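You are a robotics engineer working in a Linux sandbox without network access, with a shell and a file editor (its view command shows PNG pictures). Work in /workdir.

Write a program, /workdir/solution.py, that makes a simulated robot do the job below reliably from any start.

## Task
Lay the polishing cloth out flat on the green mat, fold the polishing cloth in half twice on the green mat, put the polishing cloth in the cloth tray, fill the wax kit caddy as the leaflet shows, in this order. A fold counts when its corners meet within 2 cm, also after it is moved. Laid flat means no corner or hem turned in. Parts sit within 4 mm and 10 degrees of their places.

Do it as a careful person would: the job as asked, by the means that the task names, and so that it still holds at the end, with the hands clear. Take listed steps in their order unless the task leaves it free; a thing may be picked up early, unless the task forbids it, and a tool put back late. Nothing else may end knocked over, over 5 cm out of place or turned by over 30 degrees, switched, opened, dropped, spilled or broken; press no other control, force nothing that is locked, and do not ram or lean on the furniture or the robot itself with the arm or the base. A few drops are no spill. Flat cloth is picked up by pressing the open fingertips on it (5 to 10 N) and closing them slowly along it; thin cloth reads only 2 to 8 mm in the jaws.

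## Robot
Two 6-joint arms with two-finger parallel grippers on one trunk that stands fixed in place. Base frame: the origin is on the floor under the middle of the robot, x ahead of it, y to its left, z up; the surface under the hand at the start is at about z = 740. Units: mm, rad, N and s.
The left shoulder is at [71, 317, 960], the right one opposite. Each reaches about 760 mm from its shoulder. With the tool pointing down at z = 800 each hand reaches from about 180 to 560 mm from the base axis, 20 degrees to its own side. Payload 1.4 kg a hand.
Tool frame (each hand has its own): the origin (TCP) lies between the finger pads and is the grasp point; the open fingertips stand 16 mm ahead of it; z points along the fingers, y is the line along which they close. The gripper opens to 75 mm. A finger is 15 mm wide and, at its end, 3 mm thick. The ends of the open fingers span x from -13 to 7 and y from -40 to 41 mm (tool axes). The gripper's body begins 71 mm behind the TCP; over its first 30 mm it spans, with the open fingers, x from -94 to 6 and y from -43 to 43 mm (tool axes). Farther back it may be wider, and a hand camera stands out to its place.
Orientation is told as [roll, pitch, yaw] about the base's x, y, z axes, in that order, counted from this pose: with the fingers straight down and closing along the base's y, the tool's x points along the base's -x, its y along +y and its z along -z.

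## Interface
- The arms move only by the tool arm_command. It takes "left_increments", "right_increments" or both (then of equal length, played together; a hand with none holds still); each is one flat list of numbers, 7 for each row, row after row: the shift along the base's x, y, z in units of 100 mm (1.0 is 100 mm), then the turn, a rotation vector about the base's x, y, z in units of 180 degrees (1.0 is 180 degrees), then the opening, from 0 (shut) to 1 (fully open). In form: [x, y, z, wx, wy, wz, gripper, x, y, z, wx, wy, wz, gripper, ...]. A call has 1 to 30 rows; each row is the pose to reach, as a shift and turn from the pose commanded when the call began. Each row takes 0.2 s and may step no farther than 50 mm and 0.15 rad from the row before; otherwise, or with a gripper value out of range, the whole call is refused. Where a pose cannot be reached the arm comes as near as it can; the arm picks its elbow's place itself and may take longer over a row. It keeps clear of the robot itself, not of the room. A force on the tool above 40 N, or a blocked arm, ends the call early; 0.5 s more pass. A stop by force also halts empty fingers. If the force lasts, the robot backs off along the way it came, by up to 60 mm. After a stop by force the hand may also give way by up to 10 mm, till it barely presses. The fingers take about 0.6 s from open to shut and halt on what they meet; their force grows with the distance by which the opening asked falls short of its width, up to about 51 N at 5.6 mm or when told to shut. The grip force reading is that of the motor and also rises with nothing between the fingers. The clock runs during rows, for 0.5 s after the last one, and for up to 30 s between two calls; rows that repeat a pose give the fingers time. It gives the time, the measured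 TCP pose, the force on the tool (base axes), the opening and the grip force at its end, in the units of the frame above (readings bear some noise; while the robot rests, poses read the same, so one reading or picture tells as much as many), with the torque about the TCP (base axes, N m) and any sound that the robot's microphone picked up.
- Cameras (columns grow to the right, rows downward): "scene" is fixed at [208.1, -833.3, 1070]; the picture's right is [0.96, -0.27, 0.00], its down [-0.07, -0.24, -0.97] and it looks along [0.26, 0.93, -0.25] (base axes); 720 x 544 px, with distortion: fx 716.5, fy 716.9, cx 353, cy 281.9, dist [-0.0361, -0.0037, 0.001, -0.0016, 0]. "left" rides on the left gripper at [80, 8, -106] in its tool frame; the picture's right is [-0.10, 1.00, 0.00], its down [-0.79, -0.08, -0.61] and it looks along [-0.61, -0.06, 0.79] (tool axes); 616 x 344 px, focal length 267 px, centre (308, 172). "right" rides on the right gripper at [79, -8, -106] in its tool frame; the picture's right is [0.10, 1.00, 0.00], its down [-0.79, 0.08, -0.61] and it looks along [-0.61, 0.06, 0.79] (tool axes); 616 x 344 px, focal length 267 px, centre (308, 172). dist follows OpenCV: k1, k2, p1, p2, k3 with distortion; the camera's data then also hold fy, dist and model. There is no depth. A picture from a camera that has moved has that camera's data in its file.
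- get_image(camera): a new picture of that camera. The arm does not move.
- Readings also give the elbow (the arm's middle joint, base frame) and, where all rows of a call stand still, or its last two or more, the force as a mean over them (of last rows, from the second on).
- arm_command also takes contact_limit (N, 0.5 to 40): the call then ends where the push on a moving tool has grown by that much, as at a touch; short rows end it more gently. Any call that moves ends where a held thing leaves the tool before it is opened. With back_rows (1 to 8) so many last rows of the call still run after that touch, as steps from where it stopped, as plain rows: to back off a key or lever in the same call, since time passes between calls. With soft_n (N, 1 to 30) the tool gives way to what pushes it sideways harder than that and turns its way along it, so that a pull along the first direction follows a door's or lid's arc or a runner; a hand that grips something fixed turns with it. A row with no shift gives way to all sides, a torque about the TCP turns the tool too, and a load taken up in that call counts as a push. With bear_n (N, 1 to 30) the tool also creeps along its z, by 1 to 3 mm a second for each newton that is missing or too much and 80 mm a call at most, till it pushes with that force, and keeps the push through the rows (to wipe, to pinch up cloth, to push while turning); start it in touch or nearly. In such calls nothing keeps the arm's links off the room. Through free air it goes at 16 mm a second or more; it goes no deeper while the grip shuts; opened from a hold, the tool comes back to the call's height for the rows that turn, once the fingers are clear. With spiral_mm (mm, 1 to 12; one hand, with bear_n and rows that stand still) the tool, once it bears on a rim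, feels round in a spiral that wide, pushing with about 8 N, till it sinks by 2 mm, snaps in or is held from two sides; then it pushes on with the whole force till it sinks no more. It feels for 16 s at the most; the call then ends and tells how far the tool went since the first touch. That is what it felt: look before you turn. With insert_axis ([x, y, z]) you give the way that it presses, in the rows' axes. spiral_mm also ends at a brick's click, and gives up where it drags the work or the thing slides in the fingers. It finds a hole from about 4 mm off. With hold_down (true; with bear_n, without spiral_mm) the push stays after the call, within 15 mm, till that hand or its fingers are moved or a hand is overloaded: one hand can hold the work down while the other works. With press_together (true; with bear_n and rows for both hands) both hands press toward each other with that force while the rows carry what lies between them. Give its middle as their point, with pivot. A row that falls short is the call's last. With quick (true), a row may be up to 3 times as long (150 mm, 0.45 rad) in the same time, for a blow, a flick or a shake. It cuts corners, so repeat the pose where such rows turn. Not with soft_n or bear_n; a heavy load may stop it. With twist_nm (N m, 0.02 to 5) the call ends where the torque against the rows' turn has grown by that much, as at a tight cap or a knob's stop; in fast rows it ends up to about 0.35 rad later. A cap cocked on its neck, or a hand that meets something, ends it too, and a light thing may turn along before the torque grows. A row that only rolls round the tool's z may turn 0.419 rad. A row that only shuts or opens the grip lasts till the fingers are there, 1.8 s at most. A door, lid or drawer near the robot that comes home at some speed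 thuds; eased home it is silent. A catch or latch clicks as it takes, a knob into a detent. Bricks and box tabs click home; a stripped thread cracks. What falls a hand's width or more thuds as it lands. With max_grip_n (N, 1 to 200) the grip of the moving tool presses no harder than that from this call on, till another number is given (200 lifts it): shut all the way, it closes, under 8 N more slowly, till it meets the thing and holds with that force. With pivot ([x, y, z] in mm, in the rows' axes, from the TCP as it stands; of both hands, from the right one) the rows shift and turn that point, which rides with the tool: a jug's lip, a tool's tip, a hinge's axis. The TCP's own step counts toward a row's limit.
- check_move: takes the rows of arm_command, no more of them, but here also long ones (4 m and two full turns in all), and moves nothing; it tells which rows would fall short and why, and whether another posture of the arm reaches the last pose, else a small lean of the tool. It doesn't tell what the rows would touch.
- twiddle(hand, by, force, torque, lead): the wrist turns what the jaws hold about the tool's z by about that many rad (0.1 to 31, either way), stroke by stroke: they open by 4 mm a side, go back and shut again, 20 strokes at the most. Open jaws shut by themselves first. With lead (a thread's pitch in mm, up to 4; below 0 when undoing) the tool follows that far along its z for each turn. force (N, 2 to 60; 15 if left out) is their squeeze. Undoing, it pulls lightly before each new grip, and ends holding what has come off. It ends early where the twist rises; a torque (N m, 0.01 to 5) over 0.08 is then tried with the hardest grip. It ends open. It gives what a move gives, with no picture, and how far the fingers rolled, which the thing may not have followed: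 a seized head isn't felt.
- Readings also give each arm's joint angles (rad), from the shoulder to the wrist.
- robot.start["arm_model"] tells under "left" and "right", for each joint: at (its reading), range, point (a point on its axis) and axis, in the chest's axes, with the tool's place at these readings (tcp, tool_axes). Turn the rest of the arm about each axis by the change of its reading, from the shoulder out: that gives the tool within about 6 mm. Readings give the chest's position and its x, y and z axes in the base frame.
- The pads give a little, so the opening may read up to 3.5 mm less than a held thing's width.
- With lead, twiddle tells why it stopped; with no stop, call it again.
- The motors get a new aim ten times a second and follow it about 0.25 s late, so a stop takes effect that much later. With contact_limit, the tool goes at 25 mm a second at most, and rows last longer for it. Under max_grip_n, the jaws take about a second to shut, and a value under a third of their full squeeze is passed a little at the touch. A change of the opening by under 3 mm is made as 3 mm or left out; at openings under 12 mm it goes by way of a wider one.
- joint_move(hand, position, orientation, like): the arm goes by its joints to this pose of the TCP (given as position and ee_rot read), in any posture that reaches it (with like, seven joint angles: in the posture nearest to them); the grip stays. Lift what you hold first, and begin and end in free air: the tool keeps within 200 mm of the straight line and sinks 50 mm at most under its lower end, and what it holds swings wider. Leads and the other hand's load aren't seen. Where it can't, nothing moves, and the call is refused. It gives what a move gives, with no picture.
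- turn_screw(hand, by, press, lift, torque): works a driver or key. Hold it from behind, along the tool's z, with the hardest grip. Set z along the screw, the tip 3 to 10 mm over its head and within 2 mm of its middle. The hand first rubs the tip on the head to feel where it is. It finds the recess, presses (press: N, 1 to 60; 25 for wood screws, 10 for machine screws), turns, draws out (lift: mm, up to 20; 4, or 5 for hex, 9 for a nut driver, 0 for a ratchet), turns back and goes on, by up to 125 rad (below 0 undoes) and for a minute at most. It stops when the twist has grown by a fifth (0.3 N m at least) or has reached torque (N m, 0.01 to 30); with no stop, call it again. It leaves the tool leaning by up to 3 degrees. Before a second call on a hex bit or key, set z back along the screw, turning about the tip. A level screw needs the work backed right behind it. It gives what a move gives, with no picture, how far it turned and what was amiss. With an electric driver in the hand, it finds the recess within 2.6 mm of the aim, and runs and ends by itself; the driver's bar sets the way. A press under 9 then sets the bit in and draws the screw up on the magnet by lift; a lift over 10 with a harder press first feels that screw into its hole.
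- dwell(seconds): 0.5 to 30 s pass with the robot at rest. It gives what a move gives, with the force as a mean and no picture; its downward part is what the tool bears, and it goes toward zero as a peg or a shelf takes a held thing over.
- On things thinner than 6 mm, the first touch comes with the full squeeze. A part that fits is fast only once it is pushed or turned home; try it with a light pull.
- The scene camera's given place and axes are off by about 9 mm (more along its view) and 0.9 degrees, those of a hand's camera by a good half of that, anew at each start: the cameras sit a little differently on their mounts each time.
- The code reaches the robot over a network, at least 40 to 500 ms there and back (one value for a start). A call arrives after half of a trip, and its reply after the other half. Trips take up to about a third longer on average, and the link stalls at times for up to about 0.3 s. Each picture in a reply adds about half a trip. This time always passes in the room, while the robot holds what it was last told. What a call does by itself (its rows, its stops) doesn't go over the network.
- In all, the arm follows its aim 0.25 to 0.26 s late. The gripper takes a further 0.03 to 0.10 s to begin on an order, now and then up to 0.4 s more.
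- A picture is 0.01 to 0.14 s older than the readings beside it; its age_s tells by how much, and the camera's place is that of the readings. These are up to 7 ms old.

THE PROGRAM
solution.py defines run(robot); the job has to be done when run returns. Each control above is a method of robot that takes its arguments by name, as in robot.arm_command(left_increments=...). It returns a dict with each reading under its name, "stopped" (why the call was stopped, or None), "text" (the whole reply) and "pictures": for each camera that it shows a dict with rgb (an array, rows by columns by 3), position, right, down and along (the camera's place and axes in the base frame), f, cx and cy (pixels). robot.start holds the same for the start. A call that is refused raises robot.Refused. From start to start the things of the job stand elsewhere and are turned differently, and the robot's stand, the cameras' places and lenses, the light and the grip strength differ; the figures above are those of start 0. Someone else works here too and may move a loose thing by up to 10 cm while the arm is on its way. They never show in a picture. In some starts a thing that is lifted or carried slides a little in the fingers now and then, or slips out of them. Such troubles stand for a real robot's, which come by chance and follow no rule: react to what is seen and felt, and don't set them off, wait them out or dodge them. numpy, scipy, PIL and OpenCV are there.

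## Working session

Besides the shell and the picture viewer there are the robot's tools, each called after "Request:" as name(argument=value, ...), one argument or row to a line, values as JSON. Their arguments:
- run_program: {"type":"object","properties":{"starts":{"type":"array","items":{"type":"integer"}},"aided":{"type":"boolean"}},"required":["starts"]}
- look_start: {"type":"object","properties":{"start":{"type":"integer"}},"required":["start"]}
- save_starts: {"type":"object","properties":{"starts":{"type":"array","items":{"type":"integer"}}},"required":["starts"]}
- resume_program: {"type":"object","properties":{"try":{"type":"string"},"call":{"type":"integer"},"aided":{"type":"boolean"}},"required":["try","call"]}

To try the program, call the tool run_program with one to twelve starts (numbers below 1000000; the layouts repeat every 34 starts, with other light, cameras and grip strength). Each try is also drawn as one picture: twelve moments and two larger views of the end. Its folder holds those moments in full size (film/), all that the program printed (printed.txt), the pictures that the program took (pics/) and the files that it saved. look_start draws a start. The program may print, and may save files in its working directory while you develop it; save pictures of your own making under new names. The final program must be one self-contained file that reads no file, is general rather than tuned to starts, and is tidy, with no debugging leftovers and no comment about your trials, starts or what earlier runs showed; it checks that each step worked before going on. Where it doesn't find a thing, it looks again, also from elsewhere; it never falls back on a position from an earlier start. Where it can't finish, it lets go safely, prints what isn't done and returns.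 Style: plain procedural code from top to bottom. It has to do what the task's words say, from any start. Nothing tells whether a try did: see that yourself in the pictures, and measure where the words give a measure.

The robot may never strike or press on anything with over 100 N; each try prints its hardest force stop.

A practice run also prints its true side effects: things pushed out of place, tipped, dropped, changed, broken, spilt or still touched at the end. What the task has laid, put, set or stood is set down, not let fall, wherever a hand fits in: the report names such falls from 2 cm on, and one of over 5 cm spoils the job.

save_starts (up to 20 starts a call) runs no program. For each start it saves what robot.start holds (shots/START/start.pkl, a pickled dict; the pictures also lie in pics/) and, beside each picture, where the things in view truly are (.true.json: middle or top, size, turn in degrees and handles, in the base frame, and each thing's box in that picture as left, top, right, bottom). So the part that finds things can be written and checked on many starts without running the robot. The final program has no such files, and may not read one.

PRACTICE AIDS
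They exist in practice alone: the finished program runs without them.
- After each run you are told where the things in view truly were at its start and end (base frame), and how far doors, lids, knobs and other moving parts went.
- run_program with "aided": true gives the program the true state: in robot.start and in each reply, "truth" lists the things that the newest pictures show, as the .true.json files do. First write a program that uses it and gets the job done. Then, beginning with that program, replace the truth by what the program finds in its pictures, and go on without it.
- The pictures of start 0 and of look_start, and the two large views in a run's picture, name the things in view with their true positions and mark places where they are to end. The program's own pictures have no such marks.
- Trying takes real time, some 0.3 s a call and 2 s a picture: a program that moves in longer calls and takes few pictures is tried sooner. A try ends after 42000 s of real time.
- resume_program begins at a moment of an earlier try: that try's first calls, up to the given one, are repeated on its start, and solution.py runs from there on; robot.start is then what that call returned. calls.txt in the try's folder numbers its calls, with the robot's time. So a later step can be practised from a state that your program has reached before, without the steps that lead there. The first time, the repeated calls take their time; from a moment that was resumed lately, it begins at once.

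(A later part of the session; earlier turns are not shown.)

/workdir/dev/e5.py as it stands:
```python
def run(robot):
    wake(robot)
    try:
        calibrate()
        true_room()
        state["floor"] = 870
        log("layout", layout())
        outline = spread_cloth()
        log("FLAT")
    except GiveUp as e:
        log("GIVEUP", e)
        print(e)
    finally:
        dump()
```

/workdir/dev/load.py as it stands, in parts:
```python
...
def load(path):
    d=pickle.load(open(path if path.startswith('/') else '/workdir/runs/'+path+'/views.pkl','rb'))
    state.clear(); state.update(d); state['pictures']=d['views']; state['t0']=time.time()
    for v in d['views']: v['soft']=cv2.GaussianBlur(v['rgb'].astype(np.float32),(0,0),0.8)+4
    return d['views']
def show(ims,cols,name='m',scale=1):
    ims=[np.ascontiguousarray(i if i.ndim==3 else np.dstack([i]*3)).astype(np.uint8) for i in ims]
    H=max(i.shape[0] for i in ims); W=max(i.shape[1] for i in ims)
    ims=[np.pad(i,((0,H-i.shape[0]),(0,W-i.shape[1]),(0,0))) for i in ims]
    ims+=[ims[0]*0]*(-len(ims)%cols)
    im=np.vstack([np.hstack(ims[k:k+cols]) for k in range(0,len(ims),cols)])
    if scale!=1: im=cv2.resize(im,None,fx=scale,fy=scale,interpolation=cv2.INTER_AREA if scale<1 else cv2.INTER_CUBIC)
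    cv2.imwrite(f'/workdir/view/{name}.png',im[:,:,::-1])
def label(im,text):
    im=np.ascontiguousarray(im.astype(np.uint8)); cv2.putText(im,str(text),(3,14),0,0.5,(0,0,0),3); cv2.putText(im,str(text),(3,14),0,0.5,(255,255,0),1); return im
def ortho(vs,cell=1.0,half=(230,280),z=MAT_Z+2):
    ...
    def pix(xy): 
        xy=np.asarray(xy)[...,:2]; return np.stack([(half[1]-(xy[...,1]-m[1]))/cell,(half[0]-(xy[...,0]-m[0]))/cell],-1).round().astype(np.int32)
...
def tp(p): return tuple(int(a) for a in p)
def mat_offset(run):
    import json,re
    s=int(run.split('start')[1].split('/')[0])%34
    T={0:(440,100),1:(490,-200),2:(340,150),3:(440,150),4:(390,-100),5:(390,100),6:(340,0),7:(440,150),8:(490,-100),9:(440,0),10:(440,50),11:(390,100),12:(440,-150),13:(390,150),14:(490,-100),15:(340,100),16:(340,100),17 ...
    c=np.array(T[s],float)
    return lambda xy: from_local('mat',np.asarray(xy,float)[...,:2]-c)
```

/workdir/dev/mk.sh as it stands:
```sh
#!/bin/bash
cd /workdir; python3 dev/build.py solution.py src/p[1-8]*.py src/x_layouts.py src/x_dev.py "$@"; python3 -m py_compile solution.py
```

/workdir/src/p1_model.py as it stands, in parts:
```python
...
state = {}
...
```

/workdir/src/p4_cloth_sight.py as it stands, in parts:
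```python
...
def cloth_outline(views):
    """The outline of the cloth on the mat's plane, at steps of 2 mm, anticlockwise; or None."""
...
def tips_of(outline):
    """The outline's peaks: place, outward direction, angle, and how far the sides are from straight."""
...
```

Request:
run_program(
  starts=[0,1,2,3,4,5,6,7,9,12,22,27],
  aided=true,
)

```text
start 0: the program ran to its end; ended at 319 s after 178 calls; force stops 0; side effects: none; picture: runs/007_start0/film.png
truly, at the start (base frame, mm): polishing cloth middle [389.0, 99.0, 767.0], its own corners [[392.0, 162.0, 744.0], [471.0, 117.0, 750.0], [313.0, 26.0, 744.0], [366.0, 171.0, 752.0]], 24% lying open; green mat top [440.0, 100.0, 743.0], turned -90.0 degrees; tray top [440.0, -255.0, 744.0], turned -90.0 degrees; wax kit caddy middle [607.0, 544.0, 755.0], turned 47.0 degrees; polish bottle middle [419.0, 408.0, 797.0], turned 140.0 degrees; glass rinse bottle middle [284.0, 472.0, 795.0], turned 106.0 degrees; tire gel bottle middle [330.0, 388.0, 790.0], turned 35.0 degrees; detailing brush middle [695.0, 348.0, 806.0], turned -95.0 degrees; car wax tin middle [353.0, 685.0, 763.0], turned -129.0 degrees; buffing pad middle [408.0, 509.0, 767.0], turned -121.0 degrees; waxing pad middle [514.0, 367.0, 767.0], turned -111.0 degrees; cloth tray middle [440.0, -255.0, 754.0], turned -90.0 degrees
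truly, at the end (base frame, mm): polishing cloth middle [420.0, 88.0, 754.0], its own corners [[309.0, 282.0, 749.0], [560.0, 53.0, 746.0], [319.0, -95.0, 757.0], [409.0, 47.0, 775.0]], 39% lying open; tray top [440.0, -255.0, 744.0], turned -90.0 degrees; wax kit caddy middle [607.0, 544.0, 755.0], turned 47.0 degrees; polish bottle middle [419.0, 408.0, 797.0], turned 140.0 degrees; glass rinse bottle middle [284.0, 472.0, 795.0], turned 106.0 degrees; tire gel bottle middle [330.0, 388.0, 790.0], turned 35.0 degrees; detailing brush middle [695.0, 348.0, 806.0], turned -95.0 degrees; car wax tin middle [353.0, 685.0, 763.0], turned -129.0 degrees; buffing pad middle [408.0, 509.0, 767.0], turned -121.0 degrees; waxing pad middle [514.0, 367.0, 767.0], turned -111.0 degrees; cloth tray middle [440.0, -255.0, 754.0], turned -90.0 degrees; drying block middle [695.0, 348.0, 755.0], turned -95.0 degrees
the cloth would not lie flat

start 1: the program ran to its end; ended at 384 s after 175 calls; force stops 0; side effects: none; picture: runs/007_start1/film.png
truly, at the start (base frame, mm): polishing cloth middle [450.0, -166.0, 762.0], its own corners [[504.0, -107.0, 744.0], [541.0, -196.0, 750.0], [363.0, -160.0, 744.0], [467.0, -101.0, 745.0]], 25% lying open; green mat top [490.0, -200.0, 743.0], turned -90.0 degrees; tray top [490.0, -555.0, 744.0], turned -90.0 degrees; wax kit caddy middle [592.0, 177.0, 755.0], turned -96.0 degrees; polish bottle middle [457.0, 300.0, 797.0], turned -69.0 degrees; glass rinse bottle middle [369.0, 351.0, 795.0], turned 49.0 degrees; tire gel bottle middle [722.0, 157.0, 790.0], turned -87.0 degrees; detailing brush middle [722.0, 75.0, 806.0], turned -99.0 degrees; car wax tin middle [411.0, 77.0, 763.0], turned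 -35.0 degrees; buffing pad middle [435.0, 218.0, 767.0], turned 82.0 degrees; waxing pad middle [362.0, 187.0, 767.0], turned -89.0 degrees; cloth tray middle [490.0, -555.0, 754.0], turned -90.0 degrees
truly, at the end (base frame, mm): polishing cloth middle [415.0, -233.0, 752.0], its own corners [[396.0, 1.0, 752.0], [476.0, -317.0, 776.0], [438.0, -400.0, 748.0], [511.0, -247.0, 748.0]], 40% lying open; green mat top [490.0, -200.0, 743.0], turned -90.0 degrees; tray top [490.0, -555.0, 744.0], turned -90.0 degrees; wax kit caddy middle [592.0, 177.0, 755.0], turned -96.0 degrees; polish bottle middle [457.0, 300.0, 797.0], turned -69.0 degrees; glass rinse bottle middle [369.0, 351.0, 795.0], turned 49.0 degrees; tire gel bottle middle [722.0, 157.0, 790.0], turned -87.0 degrees; detailing brush middle [722.0, 75.0, 806.0], turned -99.0 degrees; car wax tin middle [411.0, 77.0, 763.0], turned -35.0 degrees; buffing pad middle [435.0, 218.0, 767.0], turned 82.0 degrees; waxing pad middle [362.0, 187.0, 767.0], turned -89.0 degrees; drying block middle [722.0, 75.0, 755.0], turned -99.0 degrees
the cloth would not lie flat

start 2: the program ran to its end; ended at 324 s after 174 calls; force stops 0; side effects: none; picture: runs/007_start2/film.png
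truly, at the start (base frame, mm): polishing cloth middle [360.0, 182.0, 764.0], its own corners [[393.0, 230.0, 744.0], [458.0, 163.0, 760.0], [283.0, 141.0, 744.0], [343.0, 256.0, 744.0]], 27% lying open; green mat top [340.0, 150.0, 743.0], turned -90.0 degrees; tray top [340.0, -205.0, 744.0], turned -90.0 degrees; wax kit caddy middle [515.0, 562.0, 755.0], turned -155.0 degrees; polish bottle middle [380.0, 406.0, 797.0], turned 110.0 degrees; glass rinse bottle middle [315.0, 476.0, 795.0], turned -69.0 degrees; tire gel bottle middle [331.0, 599.0, 790.0], turned -42.0 degrees; detailing brush middle [576.0, 393.0, 806.0], turned -101.0 degrees; car wax tin middle [240.0, 410.0, 763.0], turned -86.0 degrees; buffing pad middle [251.0, 607.0, 767.0], turned 155.0 degrees; waxing pad middle [205.0, 516.0, 767.0], turned -77.0 degrees; cloth tray middle [340.0, -205.0, 754.0], turned -90.0 degrees; leaflet middle [665.0, 89.0, 873.0], turned -93.0 degrees
truly, at the end (base frame, mm): polishing cloth middle [403.0, 182.0, 760.0], its own corners [[321.0, 234.0, 745.0], [431.0, 42.0, 747.0], [405.0, 42.0, 744.0], [414.0, 224.0, 757.0]], 29% lying open; green mat top [340.0, 150.0, 743.0], turned -90.0 degrees; tray top [340.0, -205.0, 744.0], turned -90.0 degrees; wax kit caddy middle [515.0, 562.0, 755.0], turned -155.0 degrees; polish bottle middle [386.0, 411.0, 797.0], turned 109.0 degrees; glass rinse bottle middle [315.0, 476.0, 795.0], turned -69.0 degrees; tire gel bottle middle [331.0, 599.0, 790.0], turned -42.0 degrees; detailing brush middle [576.0, 393.0, 806.0], turned -101.0 degrees; car wax tin middle [240.0, 410.0, 763.0], turned -86.0 degrees; buffing pad middle [251.0, 607.0, 767.0], turned 155.0 degrees; waxing pad middle [205.0, 516.0, 767.0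], turned -77.0 degrees; drying block middle [576.0, 393.0, 755.0], turned -101.0 degrees; leaflet middle [665.0, 89.0, 873.0], turned -93.0 degrees; cloth tray middle [340.0, -205.0, 754.0], turned -90.0 degrees
the cloth would not lie flat

start 3: the program ran to its end; ended at 409 s after 175 calls; force stops 0; side effects: none; picture: runs/007_start3/film.png
truly, at the start (base frame, mm): polishing cloth middle [461.0, 136.0, 765.0], its own corners [[501.0, 185.0, 744.0], [548.0, 113.0, 752.0], [355.0, 112.0, 744.0], [479.0, 203.0, 761.0]], 25% lying open; green mat top [440.0, 150.0, 743.0], turned -90.0 degrees; tray top [440.0, -205.0, 744.0], turned -90.0 degrees; wax kit caddy middle [543.0, 599.0, 755.0], turned 85.0 degrees; polish bottle middle [718.0, 475.0, 797.0], turned -14.0 degrees; glass rinse bottle middle [418.0, 590.0, 795.0], turned -120.0 degrees; tire gel bottle middle [524.0, 403.0, 790.0], turned 97.0 degrees; detailing brush middle [611.0, 412.0, 806.0], turned -85.0 degrees; car wax tin middle [282.0, 429.0, 763.0], turned -79.0 degrees; buffing pad middle [313.0, 587.0, 767.0], turned 23.0 degrees; waxing pad middle [310.0, 513.0, 767.0], turned -75.0 degrees; cloth tray middle [440.0, -205.0, 754.0], turned -90.0 degrees
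truly, at the end (base frame, mm): polishing cloth middle [395.0, 151.0, 751.0], its own corners [[298.0, -54.0, 748.0], [534.0, 201.0, 746.0], [341.0, 314.0, 744.0], [525.0, 124.0, 744.0]], 42% lying open; green mat top [440.0, 150.0, 743.0], turned -90.0 degrees; tray top [440.0, -205.0, 744.0], turned -90.0 degrees; wax kit caddy middle [543.0, 599.0, 755.0], turned 85.0 degrees; polish bottle middle [718.0, 475.0, 797.0], turned -14.0 degrees; glass rinse bottle middle [418.0, 590.0, 795.0], turned -120.0 degrees; tire gel bottle middle [524.0, 403.0, 790.0], turned 97.0 degrees; detailing brush middle [611.0, 412.0, 806.0], turned -85.0 degrees; car wax tin middle [282.0, 429.0, 763.0], turned -79.0 degrees; buffing pad middle [313.0, 587.0, 767.0], turned 23.0 degrees; waxing pad middle [310.0, 513.0, 767.0], turned -75.0 degrees; cloth tray middle [440.0, -205.0, 754.0], turned -90.0 degrees; drying block middle [611.0, 412.0, 755.0], turned -85.0 degrees; leaflet middle [828.0, 80.0, 873.0], turned -87.0 degrees
the cloth would not lie flat

start 4: the program ran to its end; ended at 312 s after 166 calls; force stops 0; side effects: none; picture: runs/007_start4/film.png
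truly, at the start (base frame, mm): polishing cloth middle [337.0, -153.0, 762.0], its own corners [[360.0, -83.0, 744.0], [425.0, -150.0, 751.0], [248.0, -175.0, 744.0], [312.0, -76.0, 744.0]], 24% lying open; green mat top [390.0, -100.0, 743.0], turned -90.0 degrees; tray top [390.0, -455.0, 744.0], turned -90.0 degrees; wax kit caddy middle [534.0, 318.0, 755.0], turned 103.0 degrees; polish bottle middle [380.0, 207.0, 797.0], turned 167.0 degrees; glass rinse bottle middle [318.0, 456.0, 795.0], turned 12.0 degrees; tire gel bottle middle [479.0, 145.0, 790.0], turned 3.0 degrees; detailing brush middle [617.0, 118.0, 806.0], turned -89.0 degrees; car wax tin middle [289.0, 181.0, 763.0], turned -95.0 degrees; buffing pad middle [256.0, 255.0, 767.0], turned 77.0 degrees; waxing pad middle [261.0, 346.0, 767.0], turned -127.0 degrees; drying block middle [617.0, 118.0, 755.0], turned -89.0 degrees; cloth tray middle [390.0, -455.0, 754.0], turned -90.0 degrees
truly, at the end (base frame, mm): polishing cloth middle [353.0, -122.0, 753.0], its own corners [[280.0, -306.0, 744.0], [457.0, -78.0, 744.0], [270.0, 71.0, 770.0], [497.0, -177.0, 744.0]], 41% lying open; green mat top [390.0, -100.0, 743.0], turned -90.0 degrees; tray top [390.0, -455.0, 744.0], turned -90.0 degrees; wax kit caddy middle [534.0, 318.0, 755.0], turned 103.0 degrees; polish bottle middle [380.0, 207.0, 797.0], turned 167.0 degrees; glass rinse bottle middle [318.0, 456.0, 795.0], turned 12.0 degrees; tire gel bottle middle [479.0, 145.0, 790.0], turned 3.0 degrees; detailing brush middle [617.0, 118.0, 806.0], turned -89.0 degrees; car wax tin middle [289.0, 181.0, 763.0], turned -95.0 degrees; buffing pad middle [256.0, 255.0, 767.0], turned 77.0 degrees; waxing pad middle [261.0, 346.0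, 767.0], turned -127.0 degrees; leaflet middle [781.0, -82.0, 873.0], turned -90.0 degrees; cloth tray middle [390.0, -455.0, 754.0], turned -90.0 degrees; drying block middle [617.0, 118.0, 755.0], turned -89.0 degrees
the cloth would not lie flat

start 5: the program ran to its end; ended at 312 s after 175 calls; force stops 0; side effects: none; picture: runs/007_start5/film.png
truly, at the start (base frame, mm): polishing cloth middle [392.0, 108.0, 764.0], its own corners [[403.0, 176.0, 746.0], [485.0, 132.0, 750.0], [333.0, 54.0, 744.0], [378.0, 186.0, 746.0]], 26% lying open; green mat top [390.0, 100.0, 743.0], turned -90.0 degrees; tray top [390.0, -255.0, 744.0], turned -90.0 degrees; wax kit caddy middle [490.0, 491.0, 755.0], turned -90.0 degrees; polish bottle middle [371.0, 427.0, 797.0], turned -96.0 degrees; glass rinse bottle middle [369.0, 361.0, 795.0], turned 114.0 degrees; tire gel bottle middle [314.0, 484.0, 790.0], turned -84.0 degrees; detailing brush middle [652.0, 375.0, 806.0], turned -98.0 degrees; car wax tin middle [276.0, 388.0, 763.0], turned 148.0 degrees; buffing pad middle [371.0, 590.0, 767.0], turned 158.0 degrees; waxing pad middle [286.0, 560.0, 767.0], turned -135.0 degrees; cloth tray middle [390.0, -255.0, 754.0], turned -90.0 degrees
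truly, at the end (base frame, mm): polishing cloth middle [438.0, 71.0, 747.0], its own corners [[555.0, 262.0, 754.0], [533.0, -30.0, 759.0], [365.0, -133.0, 741.0], [269.0, 209.0, 749.0]], 80% lying open; green mat top [390.0, 100.0, 743.0], turned -90.0 degrees; tray top [390.0, -255.0, 744.0], turned -90.0 degrees; wax kit caddy middle [490.0, 491.0, 755.0], turned -90.0 degrees; polish bottle middle [371.0, 427.0, 797.0], turned -96.0 degrees; glass rinse bottle middle [369.0, 361.0, 795.0], turned 114.0 degrees; tire gel bottle middle [314.0, 484.0, 790.0], turned -84.0 degrees; detailing brush middle [652.0, 375.0, 806.0], turned -98.0 degrees; car wax tin middle [276.0, 388.0, 763.0], turned 148.0 degrees; buffing pad middle [371.0, 590.0, 767.0], turned 158.0 degrees; waxing pad middle [286.0, 560.0, 767.0], turned -135.0 degrees; drying block middle [652.0, 375.0, 755.0], turned -98.0 degrees; cloth tray middle [390.0, -255.0, 754.0], turned -90.0 degrees; leaflet middle [788.0, 84.0, 873.0], turned -88.0 degrees
the cloth would not lie flat

start 6: the program ran to its end; ended at 321 s after 181 calls; force stops 0; side effects: none; picture: runs/007_start6/film.png
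truly, at the start (base frame, mm): polishing cloth middle [341.0, 68.0, 762.0], its own corners [[376.0, 119.0, 744.0], [446.0, 52.0, 758.0], [257.0, 36.0, 744.0], [318.0, 134.0, 744.0]], 24% lying open; green mat top [340.0, 0.0, 743.0], turned -90.0 degrees; tray top [340.0, -355.0, 744.0], turned -90.0 degrees; wax kit caddy middle [447.0, 417.0, 755.0], turned 81.0 degrees; polish bottle middle [314.0, 347.0, 797.0], turned -54.0 degrees; glass rinse bottle middle [210.0, 431.0, 795.0], turned 132.0 degrees; tire gel bottle middle [319.0, 425.0, 790.0], turned 40.0 degrees; detailing brush middle [576.0, 262.0, 806.0], turned -82.0 degrees; car wax tin middle [225.0, 275.0, 763.0], turned -117.0 degrees; buffing pad middle [320.0, 574.0, 767.0], turned -76.0 degrees; waxing pad middle [177.0, 361.0, 767.0], turned -74.0 degrees; cloth tray middle [340.0, -355.0, 754.0], turned -90.0 degrees; drying block middle [576.0, 262.0, 755.0], turned -82.0 degrees
truly, at the end (base frame, mm): polishing cloth middle [305.0, 4.0, 752.0], its own corners [[308.0, 32.0, 745.0], [392.0, -160.0, 747.0], [358.0, -153.0, 746.0], [316.0, 116.0, 748.0]], 44% lying open; wax kit caddy middle [447.0, 417.0, 755.0], turned 81.0 degrees; polish bottle middle [314.0, 347.0, 797.0], turned -54.0 degrees; glass rinse bottle middle [210.0, 431.0, 795.0], turned 132.0 degrees; tire gel bottle middle [319.0, 425.0, 790.0], turned 40.0 degrees; detailing brush middle [576.0, 262.0, 806.0], turned -82.0 degrees; car wax tin middle [225.0, 275.0, 763.0], turned -117.0 degrees; buffing pad middle [320.0, 574.0, 767.0], turned -76.0 degrees; waxing pad middle [177.0, 361.0, 767.0], turned -74.0 degrees; drying block middle [576.0, 262.0, 755.0], turned -82.0 degrees; leaflet middle [721.0, -29.0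, 873.0], turned -100.0 degrees
the cloth would not lie flat

start 7: the program ran to its end; ended at 309 s after 176 calls; force stops 0; side effects: none; picture: runs/007_start7/film.png
truly, at the start (base frame, mm): polishing cloth middle [418.0, 170.0, 760.0], its own corners [[464.0, 241.0, 744.0], [524.0, 157.0, 772.0], [326.0, 135.0, 744.0], [382.0, 237.0, 744.0]], 24% lying open; green mat top [440.0, 150.0, 743.0], turned -90.0 degrees; tray top [440.0, -205.0, 744.0], turned -90.0 degrees; wax kit caddy middle [528.0, 525.0, 755.0], turned -98.0 degrees; polish bottle middle [676.0, 562.0, 797.0], turned 71.0 degrees; glass rinse bottle middle [393.0, 539.0, 795.0], turned -167.0 degrees; tire gel bottle middle [262.0, 670.0, 790.0], turned 96.0 degrees; detailing brush middle [689.0, 409.0, 806.0], turned -112.0 degrees; car wax tin middle [319.0, 425.0, 763.0], turned 47.0 degrees; buffing pad middle [323.0, 620.0, 767.0], turned 86.0 degrees; waxing pad middle [313.0, 508.0, 767.0], turned -93.0 degrees; cloth tray middle [440.0, -205.0, 754.0], turned -90.0 degrees
truly, at the end (base frame, mm): polishing cloth middle [386.0, 162.0, 752.0], its own corners [[302.0, 287.0, 748.0], [363.0, 53.0, 760.0], [329.0, -49.0, 757.0], [530.0, 222.0, 754.0]], 43% lying open; green mat top [440.0, 150.0, 743.0], turned -90.0 degrees; tray top [440.0, -205.0, 744.0], turned -90.0 degrees; wax kit caddy middle [528.0, 525.0, 755.0], turned -98.0 degrees; polish bottle middle [676.0, 562.0, 797.0], turned 71.0 degrees; glass rinse bottle middle [393.0, 539.0, 795.0], turned -167.0 degrees; tire gel bottle middle [262.0, 670.0, 790.0], turned 96.0 degrees; detailing brush middle [689.0, 409.0, 806.0], turned -112.0 degrees; car wax tin middle [319.0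, 425.0, 763.0], turned 47.0 degrees; buffing pad middle [323.0, 620.0, 767.0], turned 86.0 degrees; waxing pad middle [313.0, 508.0, 767.0], turned -93.0 degrees; cloth tray middle [440.0, -205.0, 754.0], turned -90.0 degrees; drying block middle [689.0, 409.0, 755.0], turned -112.0 degrees; leaflet middle [849.0, 279.0, 873.0], turned -93.0 degrees
the cloth would not lie flat

start 9: the program ran to its end; ended at 330 s after 169 calls; force stops 0; side effects: none; picture: runs/007_start9/film.png
truly, at the start (base frame, mm): polishing cloth middle [438.0, 32.0, 762.0], its own corners [[487.0, 84.0, 744.0], [531.0, 5.0, 750.0], [352.0, 22.0, 744.0], [467.0, 112.0, 745.0]], 28% lying open; green mat top [440.0, 0.0, 743.0], turned -90.0 degrees; tray top [440.0, -355.0, 744.0], turned -90.0 degrees; wax kit caddy middle [600.0, 385.0, 755.0], turned 9.0 degrees; polish bottle middle [639.0, 75.0, 797.0], turned -17.0 degrees; glass rinse bottle middle [409.0, 434.0, 795.0], turned -153.0 degrees; tire gel bottle middle [395.0, 374.0, 790.0], turned -83.0 degrees; detailing brush middle [589.0, 256.0, 806.0], turned -91.0 degrees; car wax tin middle [407.0, 282.0, 763.0], turned -174.0 degrees; buffing pad middle [359.0, 531.0, 767.0], turned -110.0 degrees; waxing pad middle [321.0, 321.0, 767.0], turned 113.0 degrees; drying block middle [589.0, 256.0, 755.0], turned -91.0 degrees; cloth tray middle [440.0, -355.0, 754.0], turned -90.0 degrees
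truly, at the end (base frame, mm): polishing cloth middle [400.0, -2.0, 751.0], its own corners [[334.0, -227.0, 744.0], [518.0, 70.0, 744.0], [307.0, 178.0, 749.0], [537.0, -53.0, 755.0]], 44% lying open; green mat top [440.0, 0.0, 743.0], turned -90.0 degrees; tray top [440.0, -355.0, 744.0], turned -90.0 degrees; wax kit caddy middle [600.0, 385.0, 755.0], turned 9.0 degrees; polish bottle middle [639.0, 75.0, 797.0], turned -17.0 degrees; glass rinse bottle middle [409.0, 434.0, 795.0], turned -153.0 degrees; tire gel bottle middle [395.0, 374.0, 790.0], turned -83.0 degrees; detailing brush middle [589.0, 256.0, 806.0], turned -91.0 degrees; car wax tin middle [407.0, 282.0, 763.0], turned -174.0 degrees; buffing pad middle [359.0, 531.0, 767.0], turned -110.0 degrees; waxing pad middle [321.0, 321.0, 767.0], turned 113.0 degrees; cloth tray middle [440.0, -355.0, 754.0], turned -90.0 degrees; drying block middle [589.0, 256.0, 755.0], turned -91.0 degrees; leaflet middle [816.0, -16.0, 873.0], turned -99.0 degrees
the cloth would not lie flat

start 12: the program ran to its end; ended at 262 s after 150 calls; force stops 0; side effects: none; picture: runs/007_start12/film.png
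truly, at the start (base frame, mm): polishing cloth middle [457.0, -191.0, 763.0], its own corners [[481.0, -133.0, 744.0], [550.0, -188.0, 753.0], [380.0, -238.0, 752.0], [435.0, -118.0, 744.0]], 27% lying open; green mat top [440.0, -150.0, 743.0], turned -90.0 degrees; tray top [440.0, -505.0, 744.0], turned -90.0 degrees; wax kit caddy middle [542.0, 205.0, 755.0], turned -92.0 degrees; polish bottle middle [393.0, 131.0, 797.0], turned 130.0 degrees; glass rinse bottle middle [499.0, 372.0, 795.0], turned -47.0 degrees; tire gel bottle middle [432.0, 261.0, 790.0], turned -68.0 degrees; detailing brush middle [665.0, 164.0, 806.0], turned -88.0 degrees; car wax tin middle [284.0, 114.0, 763.0], turned -74.0 degrees; buffing pad middle [426.0, 362.0, 767.0], turned 93.0 degrees; waxing pad middle [308.0, 233.0, 767.0], turned 11.0 degrees
truly, at the end (base frame, mm): polishing cloth middle [365.0, -127.0, 754.0], its own corners [[488.0, -150.0, 744.0], [349.0, -20.0, 745.0], [447.0, -158.0, 748.0], [369.0, -321.0, 750.0]], 50% lying open; green mat top [440.0, -150.0, 743.0], turned -90.0 degrees; tray top [440.0, -505.0, 744.0], turned -90.0 degrees; wax kit caddy middle [542.0, 205.0, 755.0], turned -92.0 degrees; polish bottle middle [393.0, 131.0, 797.0], turned 130.0 degrees; glass rinse bottle middle [499.0, 372.0, 795.0], turned -47.0 degrees; tire gel bottle middle [432.0, 261.0, 790.0], turned -68.0 degrees; detailing brush middle [665.0, 164.0, 806.0], turned -88.0 degrees; car wax tin middle [284.0, 114.0, 763.0], turned -74.0 degrees; buffing pad middle [426.0, 362.0, 767.0], turned 93.0 degrees; waxing pad middle [308.0, 233.0, 767.0], turned 11.0 degrees; drying block middle [665.0, 164.0, 755.0], turned -88.0 degrees; leaflet middle [752.0, -164.0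, 873.0], turned -94.0 degrees
the cloth would not lie flat

start 22: the program ran to its end; ended at 322 s after 177 calls; force stops 0; side effects: none; picture: runs/007_start22/film.png
truly, at the start (base frame, mm): polishing cloth middle [421.0, 269.0, 761.0], its own corners [[453.0, 328.0, 744.0], [526.0, 259.0, 755.0], [322.0, 226.0, 744.0], [386.0, 346.0, 744.0]], 25% lying open; green mat top [440.0, 250.0, 743.0], turned -90.0 degrees; tray top [440.0, -105.0, 744.0], turned -90.0 degrees; wax kit caddy middle [523.0, 600.0, 755.0], turned -84.0 degrees; polish bottle middle [328.0, 576.0, 797.0], turned 75.0 degrees; glass rinse bottle middle [366.0, 686.0, 795.0], turned -177.0 degrees; tire gel bottle middle [395.0, 537.0, 790.0], turned 39.0 degrees; detailing brush middle [674.0, 400.0, 806.0], turned -107.0 degrees; car wax tin middle [450.0, 796.0, 763.0], turned -177.0 degrees; buffing pad middle [294.0, 656.0, 767.0], turned -65.0 degrees; waxing pad middle [328.0, 779.0, 767.0], turned 32.0 degrees; cloth tray middle [440.0, -105.0, 754.0], turned -90.0 degrees
truly, at the end (base frame, mm): polishing cloth middle [393.0, 263.0, 751.0], its own corners [[319.0, 44.0, 747.0], [537.0, 317.0, 744.0], [358.0, 410.0, 755.0], [520.0, 234.0, 744.0]], 45% lying open; tray top [440.0, -105.0, 744.0], turned -90.0 degrees; wax kit caddy middle [523.0, 600.0, 755.0], turned -84.0 degrees; polish bottle middle [328.0, 576.0, 797.0], turned 75.0 degrees; glass rinse bottle middle [366.0, 686.0, 795.0], turned -177.0 degrees; tire gel bottle middle [395.0, 537.0, 790.0], turned 39.0 degrees; detailing brush middle [674.0, 400.0, 806.0], turned -107.0 degrees; car wax tin middle [450.0, 796.0, 763.0], turned -177.0 degrees; buffing pad middle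 [294.0, 656.0, 767.0], turned -65.0 degrees; waxing pad middle [328.0, 779.0, 767.0], turned 32.0 degrees; drying block middle [674.0, 400.0, 755.0], turned -107.0 degrees; cloth tray middle [440.0, -105.0, 754.0], turned -90.0 degrees; leaflet middle [831.0, 327.0, 873.0], turned -93.0 degrees
the cloth would not lie flat

start 27: the program ran to its end; ended at 303 s after 166 calls; force stops 0; side effects: none; picture: runs/007_start27/film.png
truly, at the start (base frame, mm): polishing cloth middle [460.0, 42.0, 763.0], its own corners [[501.0, 97.0, 744.0], [550.0, 19.0, 753.0], [366.0, 30.0, 744.0], [478.0, 117.0, 744.0]], 25% lying open; green mat top [490.0, 0.0, 743.0], turned -90.0 degrees; tray top [490.0, -355.0, 744.0], turned -90.0 degrees; wax kit caddy middle [665.0, 468.0, 755.0], turned -125.0 degrees; polish bottle middle [344.0, 302.0, 797.0], turned -160.0 degrees; glass rinse bottle middle [428.0, 270.0, 795.0], turned 48.0 degrees; tire gel bottle middle [618.0, 254.0, 790.0], turned 109.0 degrees; detailing brush middle [754.0, 264.0, 806.0], turned -83.0 degrees; car wax tin middle [506.0, 277.0, 763.0], turned 74.0 degrees; buffing pad middle [373.0, 409.0, 767.0], turned 80.0 degrees; waxing pad middle [411.0, 548.0, 767.0], turned 7.0 degrees
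truly, at the end (base frame, mm): polishing cloth middle [466.0, -1.0, 756.0], its own corners [[513.0, -149.0, 744.0], [409.0, -67.0, 744.0], [412.0, 219.0, 762.0], [467.0, 29.0, 744.0]], 32% lying open; green mat top [490.0, 0.0, 743.0], turned -90.0 degrees; wax kit caddy middle [665.0, 468.0, 755.0], turned -125.0 degrees; polish bottle middle [344.0, 302.0, 797.0], turned -160.0 degrees; glass rinse bottle middle [428.0, 270.0, 795.0], turned 48.0 degrees; tire gel bottle middle [618.0, 254.0, 790.0], turned 109.0 degrees; detailing brush middle [754.0, 264.0, 806.0], turned -83.0 degrees; car wax tin middle [506.0, 277.0, 763.0], turned 74.0 degrees; buffing pad middle [373.0, 409.0, 767.0], turned 80.0 degrees; waxing pad middle [411.0, 548.0, 767.0], turned 7.0 degrees; drying block middle [754.0, 264.0, 755.0], turned -83.0 degrees
the cloth would not lie flat
```

```bash
cd /workdir
for s in 0 1 2 3 4 5 6 7 9 12 22 27; do echo "== $s: $(grep -E 'TRUTH survey|ACT|GIVEUP|NO WAY' runs/007_start$s/log.txt | sed -E 's/.*TRUTH survey.*open ([0-9.]+).*diag (.*)/\1 \2/; s/.*ACT ([a-z]+).*/>\1/' | tr '\n' ' ')"; done; tail -1 runs/007_start0/log.txt
cd dev; cat > v4.py <<'EOF'
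from load import *
run=sys.argv[1]; starts=sys.argv[2].split(','); cell=float(sys.argv[3]) if len(sys.argv)>3 else 2.2
ims=[]; n=max(len(pickle.load(open(f'/workdir/runs/{run}_start{s}/views.pkl','rb'))['surveys']) for s in starts)
lo,hi=(int(sys.argv[4]),int(sys.argv[5])) if len(sys.argv)>5 else (0,n)
for s in starts:
    p=f'{run}_start{s}'; V=load(p); conv=mat_offset(p)
    row=[]
    for k,nums in list(enumerate(state['surveys']))[lo:hi]:
        vs=[V[i-1] for i in nums]; im,pix=ortho(vs,cell,(200,250))
        o=cloth_outline(vs)
        if o is not None:
            for t in tips_of(o): cv2.line(im,tp(pix(t['xy'])),tp(pix(t['xy']+12*t['out'])),(255,255,255),1)
        for n_,tag,t in state.get('truths',[]):
            if n_==nums[-1]:
                for j,c in enumerate(conv(t['own_corners'])): cv2.circle(im,tp(pix(c)),3,[(255,0,255),(0,255,255),(255,255,255),(0,0,255)][j],-1)
        row.append(label(im,f'{s}.{k}'))
    ims+=row+[im*0]*(hi-lo-len(row))
show(ims,hi-lo)
EOF
python3 v4.py 007 0,1,2,3,4,5 1.9 1 7
```

```text
== 0: 0.24 [157. 118.] >tail 0.31 [342.   6.] >tail 0.29 [402. 125.] >diagonal 0.39 [390. 152.] >edge 0.4 [395. 158.] >diagonal 0.39 [382. 164.] >edge 0.4 [384. 167.] >diagonal  319.0  1608 GIVEUP the cloth would not lie flat 
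== 1: 0.25 [151. 121.] >tail 0.38 [272.  26.] >tail 0.32 [402.  48.] >diagonal 0.43 [399.  63.] >diagonal 0.42 [395.  65.] >diagonal 0.47 [384.  62.] >tail 0.27 [352.  75.] >tail  384.3  1785 GIVEUP the cloth would not lie flat 
== 2: 0.27 [141. 149.] >tail 0.34 [330.  61.] >tail 0.25 [287. 194.] >tail 0.45 [197. 378.] >diagonal 0.45 [198. 384.] >edge 0.51 [344. 341.] >tail 0.37 [320. 319.] >tail  323.8  1739 GIVEUP the cloth would not lie flat 
== 3: 0.25 [163. 114.] >tail 0.4 [365.  80.] >diagonal 0.43 [367.  62.] >edge 0.43 [375.  69.] >diagonal 0.42 [368.  75.] >edge 0.43 [367.  75.] >diagonal 0.41 [369.  78.] >edge  408.4  1992 GIVEUP the cloth would not lie flat 
== 4: 0.24 [145. 135.] >tail 0.37 [349. 111.] >tail 0.35 [372.  74.] >tail 0.34 [137. 156.] >tail 0.27 [211. 169.] >tail 0.34 [385.  91.] >diagonal 0.41 [380. 106.] >edge  312.2  1505 GIVEUP the cloth would not lie flat 
== 5: 0.26 [141. 120.] >tail 0.43 [306.  87.] >tail 0.36 [359. 166.] >tail 0.28 [329.  54.] >tail 0.25 [314. 265.] >tail 0.31 [ 95. 336.] >diagonal 0.57 [247. 343.] >edge  311.9  1623 GIVEUP the cloth would not lie flat 
== 6: 0.24 [145. 153.] >tail 0.3 [104. 266.] >tail 0.39 [175. 385.] >diagonal 0.48 [157. 355.] >edge 0.46 [194. 348.] >diagonal 0.48 [193. 340.] >edge 0.38 [197. 295.] >tail  321.1  1594 GIVEUP the cloth would not lie flat 
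== 7: 0.24 [174. 165.] >tail 0.3 [102. 248.] >tail 0.33 [330. 110.] >diagonal 0.49 [370.  52.] >edge 0.48 [376.  52.] >tail 0.34 [333. 110.] >diagonal 0.41 [340. 243.] >edge  309.4  1521 GIVEUP the cloth would not lie flat 
== 9: 0.28 [149. 125.] >tail 0.32 [276.  60.] >tail 0.23 [270.  53.] >tail 0.21 [180.  76.] >tail 0.24 [234. 143.] >tail 0.39 [414.  37.] >diagonal 0.44 [402. 128.] >edge  329.5  1712 GIVEUP the cloth would not lie flat 
== 12: 0.27 [146. 135.] >tail 0.34 [330.  55.] >tail 0.33 [297.  42.] >tail 0.33 [294.  45.] >tail 0.31 [193. 146.] >tail 0.31 [193. 144.] >tail 0.4 [ 90. 328.] >tail  261.9  1316 GIVEUP the cloth would not lie flat 
== 22: 0.25 [166. 165.] >tail 0.35 [355.  42.] >diagonal 0.45 [375.  76.] >edge 0.47 [374.  78.] >diagonal 0.46 [356.  82.] >edge 0.46 [358.  82.] >diagonal 0.44 [362.  81.] >edge  322.4  1546 GIVEUP the cloth would not lie flat 
== 27: 0.25 [151. 122.] >tail 0.31 [296.  43.] >tail 0.24 [270.  23.] >tail 0.21 [97. 15.] >tail 0.25 [118. 111.] >tail 0.3 [368.  81.] >tail 0.26 [308.  52.] >tail  303.0  1602 GIVEUP the cloth would not lie flat 
 319.0  1608 GIVEUP the cloth would not lie flat
```

View /workdir/view/m.png

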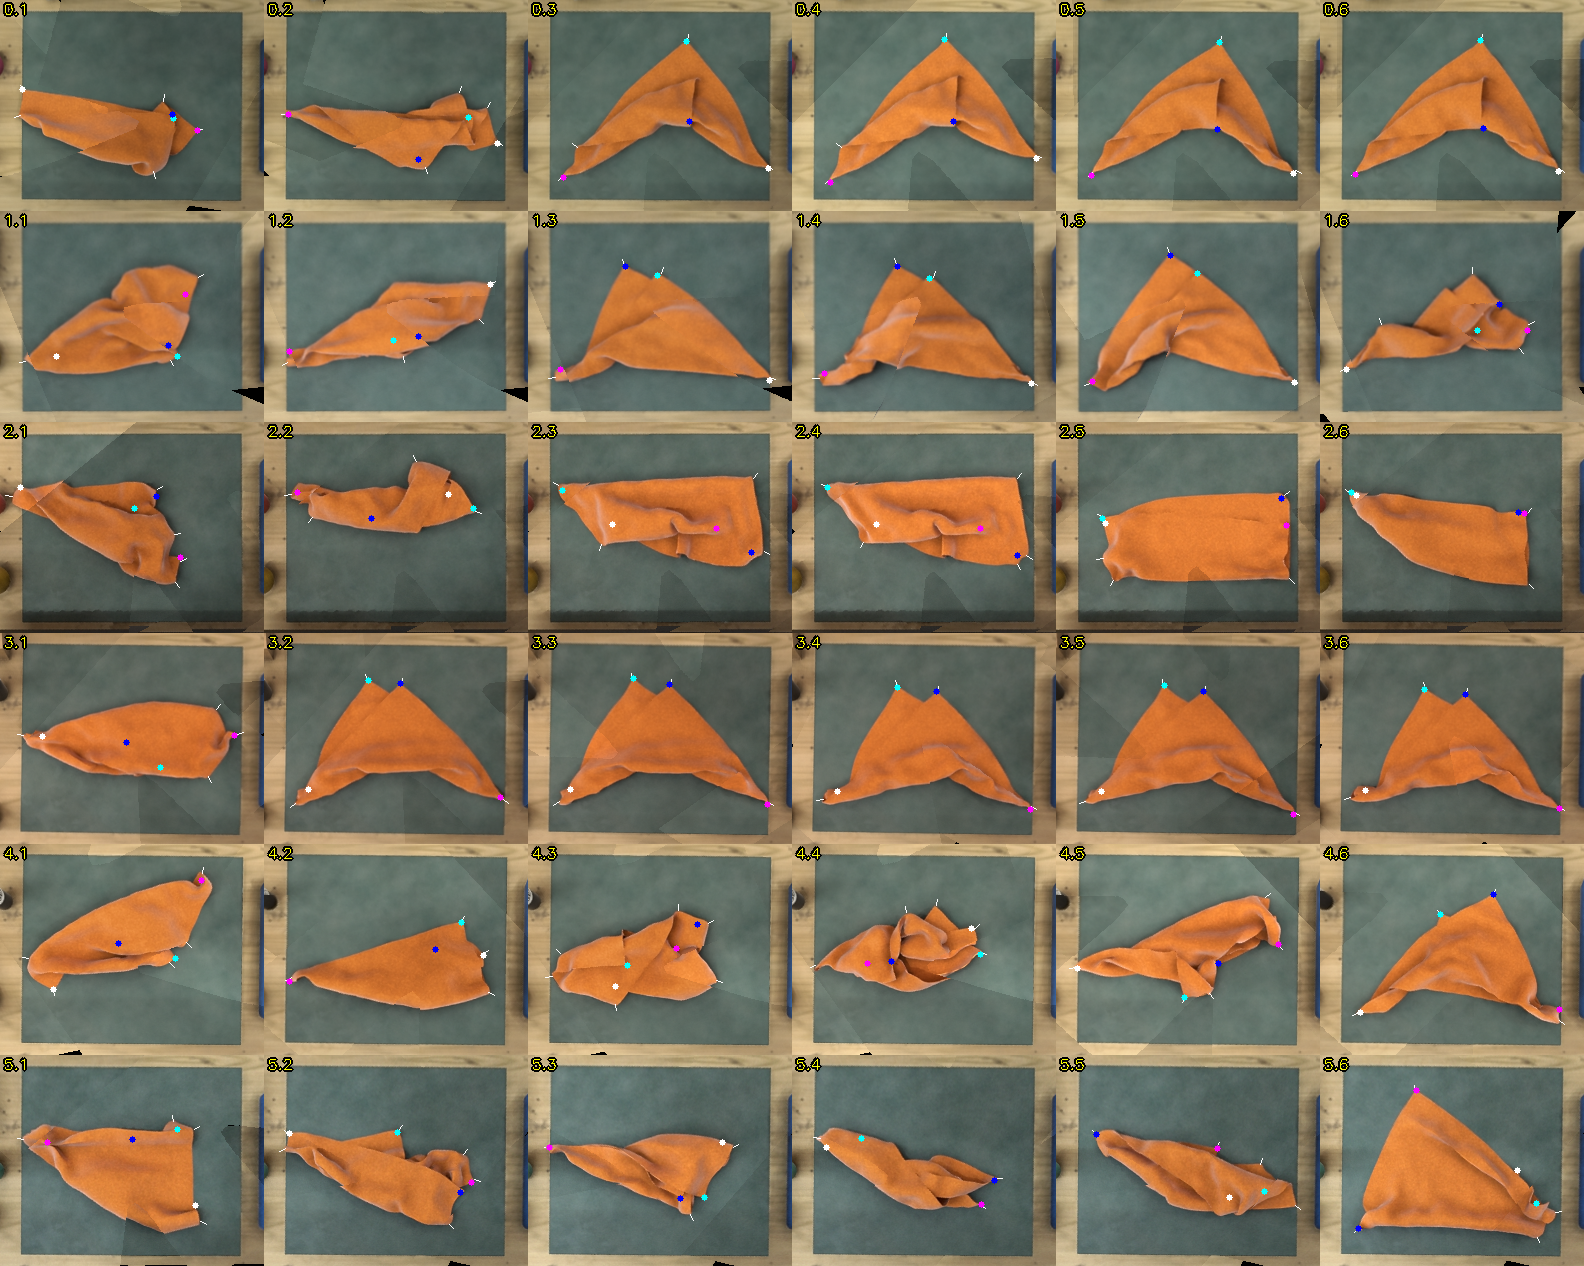

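```bash
cd /workdir; awk '/ACT edge/{n++} n==1' runs/007_start3/log.txt | head -24 | cut -c1-210; echo; for s in 0 22 7 6; do awk '/ACT edge/{n++} n==1' runs/007_start$s/log.txt | head -22 | grep -E "ACT|TEXT| w [0-9]\.| w 1[0-9]\." | cut -c1-190; done; echo; cat runs/007_start*/log.txt | grep TEXT | cut -c20-260 | sed -E 's/[0-9.-]+/N/g' | sort | uniq -c | sort -rn | head
```

```text
 171.2   819 ACT edge False [array([110.2,  52.7]), array([-110.7, -205.7])] [np.float64(4.1), np.float64(9.4)]
 176.4   826   left 5 rows to [511.3 191.3 812. ] off [ 1.9 -2.4 -0.4] F [-10.3, 2.7, -0.2] w 45.0  [("left joints allow a turn about the tool's z of", [2.443, -1.745])]
 180.4   833   right 15 rows to [324.1 -39.6 812. ] off [1.7 1.  0.8] F [0.0, 0.6, -0.5] w 45.3  [("right joints allow a turn about the tool's z of", [2.094, -1.92])]
 182.2   836   left 3 rows to [511.3 191.3 772. ] off [ 2.  -2.1  1.5] F [-0.4, 0.9, 1.9] w 45.0  [("left joints allow a turn about the tool's z of", [2.443, -1.745]), ("right joints allow a turn about the tool
 182.2   836   right 3 rows to [324.1 -39.6 772. ] off [1.4 0.7 1.2] F [0.8, 1.4, 2.1] w 45.3  [("left joints allow a turn about the tool's z of", [2.443, -1.745]), ("right joints allow a turn about the tool's 
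 183.3   839   settle [array([ 0.1, -1.9, -0.7]), array([1. , 0.4, 1.3])]
 184.9   846   left 3 rows to [511.3 191.3 756. ] off [ 2.8 -2.2  7.7] F [2.9, -1.2, 5.1] w 45.0  [("left joints allow a turn about the tool's z of", [2.443, -1.745]), ("right joints allow a turn about the tool
 184.9   846   right 3 rows to [324.  -39.6 756. ] off [ 0.7 -0.3  4.1] F [0.6, 0.2, 4.0] w 45.3  [("left joints allow a turn about the tool's z of", [2.443, -1.745]), ("right joints allow a turn about the tool
 184.9   849   picture 26 left
 184.9   854   picture 27 right
 198.2   937   left 5 rows to [511.3 191.3 756. ] off [ 1.2 -1.2  7.9] F [1.1, 0.3, 4.8] w 0.0  [("left joints allow a turn about the tool's z of", [2.443, -1.745]), ("right joints allow a turn about the tool's
 198.2   937   right 5 rows to [324.  -39.6 756. ] off [ 3.1 -1.   4. ] F [-1.4, -1.0, 4.9] w 2.8  [("left joints allow a turn about the tool's z of", [2.443, -1.745]), ("right joints allow a turn about the too
 199.8   952   left 3 rows to [511.3 191.3 792. ] off [-1.7  0.5 -8.1] F [-1.9, -0.1, -1.9] w 0.0  [("left joints allow a turn about the tool's z of", [2.443, -1.745]), ("right joints allow a turn about the too
 199.8   952   right 3 rows to [324.1 -39.6 792. ] off [ 3.2 -2.4 -2.7] F [-1.0, 0.4, -1.5] w 2.8  [("left joints allow a turn about the tool's z of", [2.443, -1.745]), ("right joints allow a turn about the too
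 199.8   956   picture 28 left
 199.8   960   picture 29 right
 202.5   970   left 2 rows to [511.3 191.3 792. ] off [ 0.8  0.  -3.9] F [2.9, -0.6, -1.1] w 30.1  [("left joints allow a turn about the tool's z of", [2.443, -1.745]), ("right joints allow a turn about the too
 202.5   970   right 2 rows to [324.1 -39.6 792. ] off [ 1.3 -1.5 -2.6] F [0.3, -0.8, -1.9] w 29.8  [("left joints allow a turn about the tool's z of", [2.443, -1.745]), ("right joints allow a turn about the to
 204.3   977   left 4 rows to [511.  191.4 872.1] off [0.9 0.8 0.2] F [-7.7, 0.9, -0.6] w 30.1  [("left joints allow a turn about the tool's z of", [2.443, -1.745]), ("right joints allow a turn about the tool's
 204.3   977   right 4 rows to [324.  -39.7 872. ] off [ 2.7 -3.2 -4.2] F [-3.5, -2.2, -2.8] w 29.8  [("left joints allow a turn about the tool's z of", [2.443, -1.745]), ("right joints allow a turn about the t
 208.3   982   right 15 rows to [ 219.2 -455.8 1051. ] off [ 2.6 -1.1 -1. ] F [3.1, -1.2, 0.8] w 29.8  [("right joints allow a turn about the tool's z of", [2.094, -2.094])]
 210.4   986   left 5 rows to [ 387.2  140.  1006.1] off [-0.1 -1.2 -2.1] F [7.8, -0.4, 2.7] w 74.7  [("left joints allow a turn about the tool's z of", [3.142, -1.047])]
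 210.4   990   picture 30 left
 210.4   990     mat points 250 of 254 rms 0.12 surprise 2.1 shift [ 0.6  0.9 -0.1] turn [0.1 0.  0.2]

 169.8   888 ACT edge False [array([-135.1,  183.4]), array([121.7, -53. ])] [np.float64(5.3), np.float64(7.9)]
 188.6   954   left 5 rows to [326.5 262.1 756. ] off [1.5 0.2 4.8] F [-1.4, -0.7, 6.8] w 2.2  [("left joints allow a turn about the tool's z of", [1.222, -2.967]), ("right joints allow a tu
 188.6   954   right 5 rows to [541.2  49.7 756.1] off [2.6 2.7 7.5] F [3.4, 3.4, 3.3] w 0.0  [("left joints allow a turn about the tool's z of", [1.222, -2.967]), ("right joints allow a tur
 189.8   962   left 3 rows to [326.5 262.1 792. ] off [ 0.8 -0.   0.2] F [-0.3, 0.3, -1.4] w 2.2  [("left joints allow a turn about the tool's z of", [1.222, -2.967]), ("right joints allow a
 189.8   962   right 3 rows to [541.2  49.7 792.1] off [-2.5 -2.6 -9.4] F [0.3, -0.6, -2.7] w 0.0  [("left joints allow a turn about the tool's z of", [1.222, -2.967]), ("right joints allow 
 125.1   578 ACT edge False [array([109.1,  56.7]), array([-113. , -205.1])] [np.float64(4.6)]
 147.9   714   left 5 rows to [534.5 301.1 756. ] off [0.2 1.4 4.4] F [-0.7, -0.6, 2.2] w 0.0  [("left joints allow a turn about the tool's z of", [2.269, -1.745]), ("right joints allow a tu
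 147.9   714   right 5 rows to [346.8  66.8 756. ] off [-0.1  2.   4.5] F [3.2, 4.5, 3.2] w 2.5  [("left joints allow a turn about the tool's z of", [2.269, -1.745]), ("right joints allow a 
 149.2   725   left 3 rows to [534.5 301.1 792. ] off [-1.5  1.6 -7.3] F [-3.3, -0.4, -2.0] w 0.0  [("left joints allow a turn about the tool's z of", [2.269, -1.745]), ("right joints allow 
 149.2   725   right 3 rows to [346.8  66.8 792. ] off [-2.2 -0.2 -8.6] F [-0.5, -0.6, -1.6] w 2.5  [("left joints allow a turn about the tool's z of", [2.269, -1.745]), ("right joints allow
 151.3   721 ACT edge False [array([-145.8,  176.1]), array([103., -25.])] [np.float64(6.2), np.float64(7.7)]
 167.7   776   TEXT ["left joints allow a turn about the tool's z of: [1.396, -2.967]", "right joints allow a turn about the tool's z of: [1.571, -2.618]", 'stopped in row 2 (left hand): the
 174.3   824   right 3 rows to [518.7 128.2 760.7] off [-0.4  1.3  0.5] F [-2.1, -1.8, 0.6] w 0.0  [("left joints allow a turn about the tool's z of", [1.396, -2.967]), ("right joints allow 
 174.3   824   left 3 rows to [311.5 311.3 761.1] off [-1.9  0.5  0.2] F [-1.5, 0.2, 1.3] w 2.7  [("left joints allow a turn about the tool's z of", [1.396, -2.967]), ("right joints allow a 
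 175.7   836   right 3 rows to [514.8 126.  791.7] off [-1.9 -0.2 -7.9] F [8.3, 8.6, -3.6] w 0.0  [("left joints allow a turn about the tool's z of", [1.396, -2.967]), ("right joints allow a
 175.7   836   left 3 rows to [311.5 310.3 792. ] off [ 1.1  0.2 -2. ] F [0.4, 1.1, -2.6] w 2.7  [("left joints allow a turn about the tool's z of", [1.396, -2.967]), ("right joints allow a 
 181.3   841 ACT edge False [array([-57.1, 203.4]), array([  59.7, -111.3])] [np.float64(4.6)]
 193.3   886   right 5 rows to [ 385.5 -100.   756. ] off [1.4 0.1 6.2] F [0.7, 0.3, 5.8] w 2.7  [("left joints allow a turn about the tool's z of", [3.491, -0.873]), ("right joints allow a 
 193.3   886   left 5 rows to [274.1 183.5 756. ] off [ 5.2 -7.   3.6] F [-0.5, 1.2, 7.3] w 0.0  [("left joints allow a turn about the tool's z of", [3.491, -0.873]), ("right joints allow a 
 194.5   893   right 3 rows to [ 385.5 -100.   792. ] off [ 0.6  0.4 -3.1] F [0.2, -0.1, -2.3] w 2.7  [("left joints allow a turn about the tool's z of", [3.491, -0.873]), ("right joints all
 194.5   893   left 3 rows to [274.1 183.5 792. ] off [-0.5 -3.7 -1.8] F [0.0, 0.8, -1.9] w 0.0  [("left joints allow a turn about the tool's z of", [3.491, -0.873]), ("right joints allow a 

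      6  ["left joints allow a turn about the tool's z of: [N, N]", 'stopped in row N (left hand): the held thing left the tool; the commanded pose is now the measured one']
      3  ["left joints allow a turn about the tool's z of: [N, N]", "right joints allow a turn about the tool's z of: [N, N]", 'stopped in row N (left hand): the held thing left the tool; the commanded pose is now the measured one'
      2  ["left joints allow a turn about the tool's z of: [N, N]", "right joints allow a turn about the tool's z of: [N, N]", 'stopped in row N (right hand): the held thing left the tool; the commanded pose is now the measured one
      1  ["right hand out of reach, approached as far as the arm can: row N (row N: the arm would meet the robot's body; short by N mm and N rad)", "left joints allow a turn about the tool's z of: [N, N]", "right joints allow a turn ab
      1  ["right hand out of reach, approached as far as the arm can: row N (row N: the arm would meet the robot's body; short by N mm and N rad)", "left joints allow a turn about the tool's z of: [N, N]", "right joints allow a turn a
      1  ["right hand out of reach, approached as far as the arm can: row N (row N: the arm can't take that pose from this posture; short by N mm and N rad)", "left joints allow a turn about the tool's z of: [N, N]", "right joints all
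      1  ["left joints allow a turn about the tool's z of: [N, N]", "right joints allow a turn about the tool's z of: [N, N]", 'stopped in row N (right hand): the held thing left the tool; the commanded pose is now the measured one']
```

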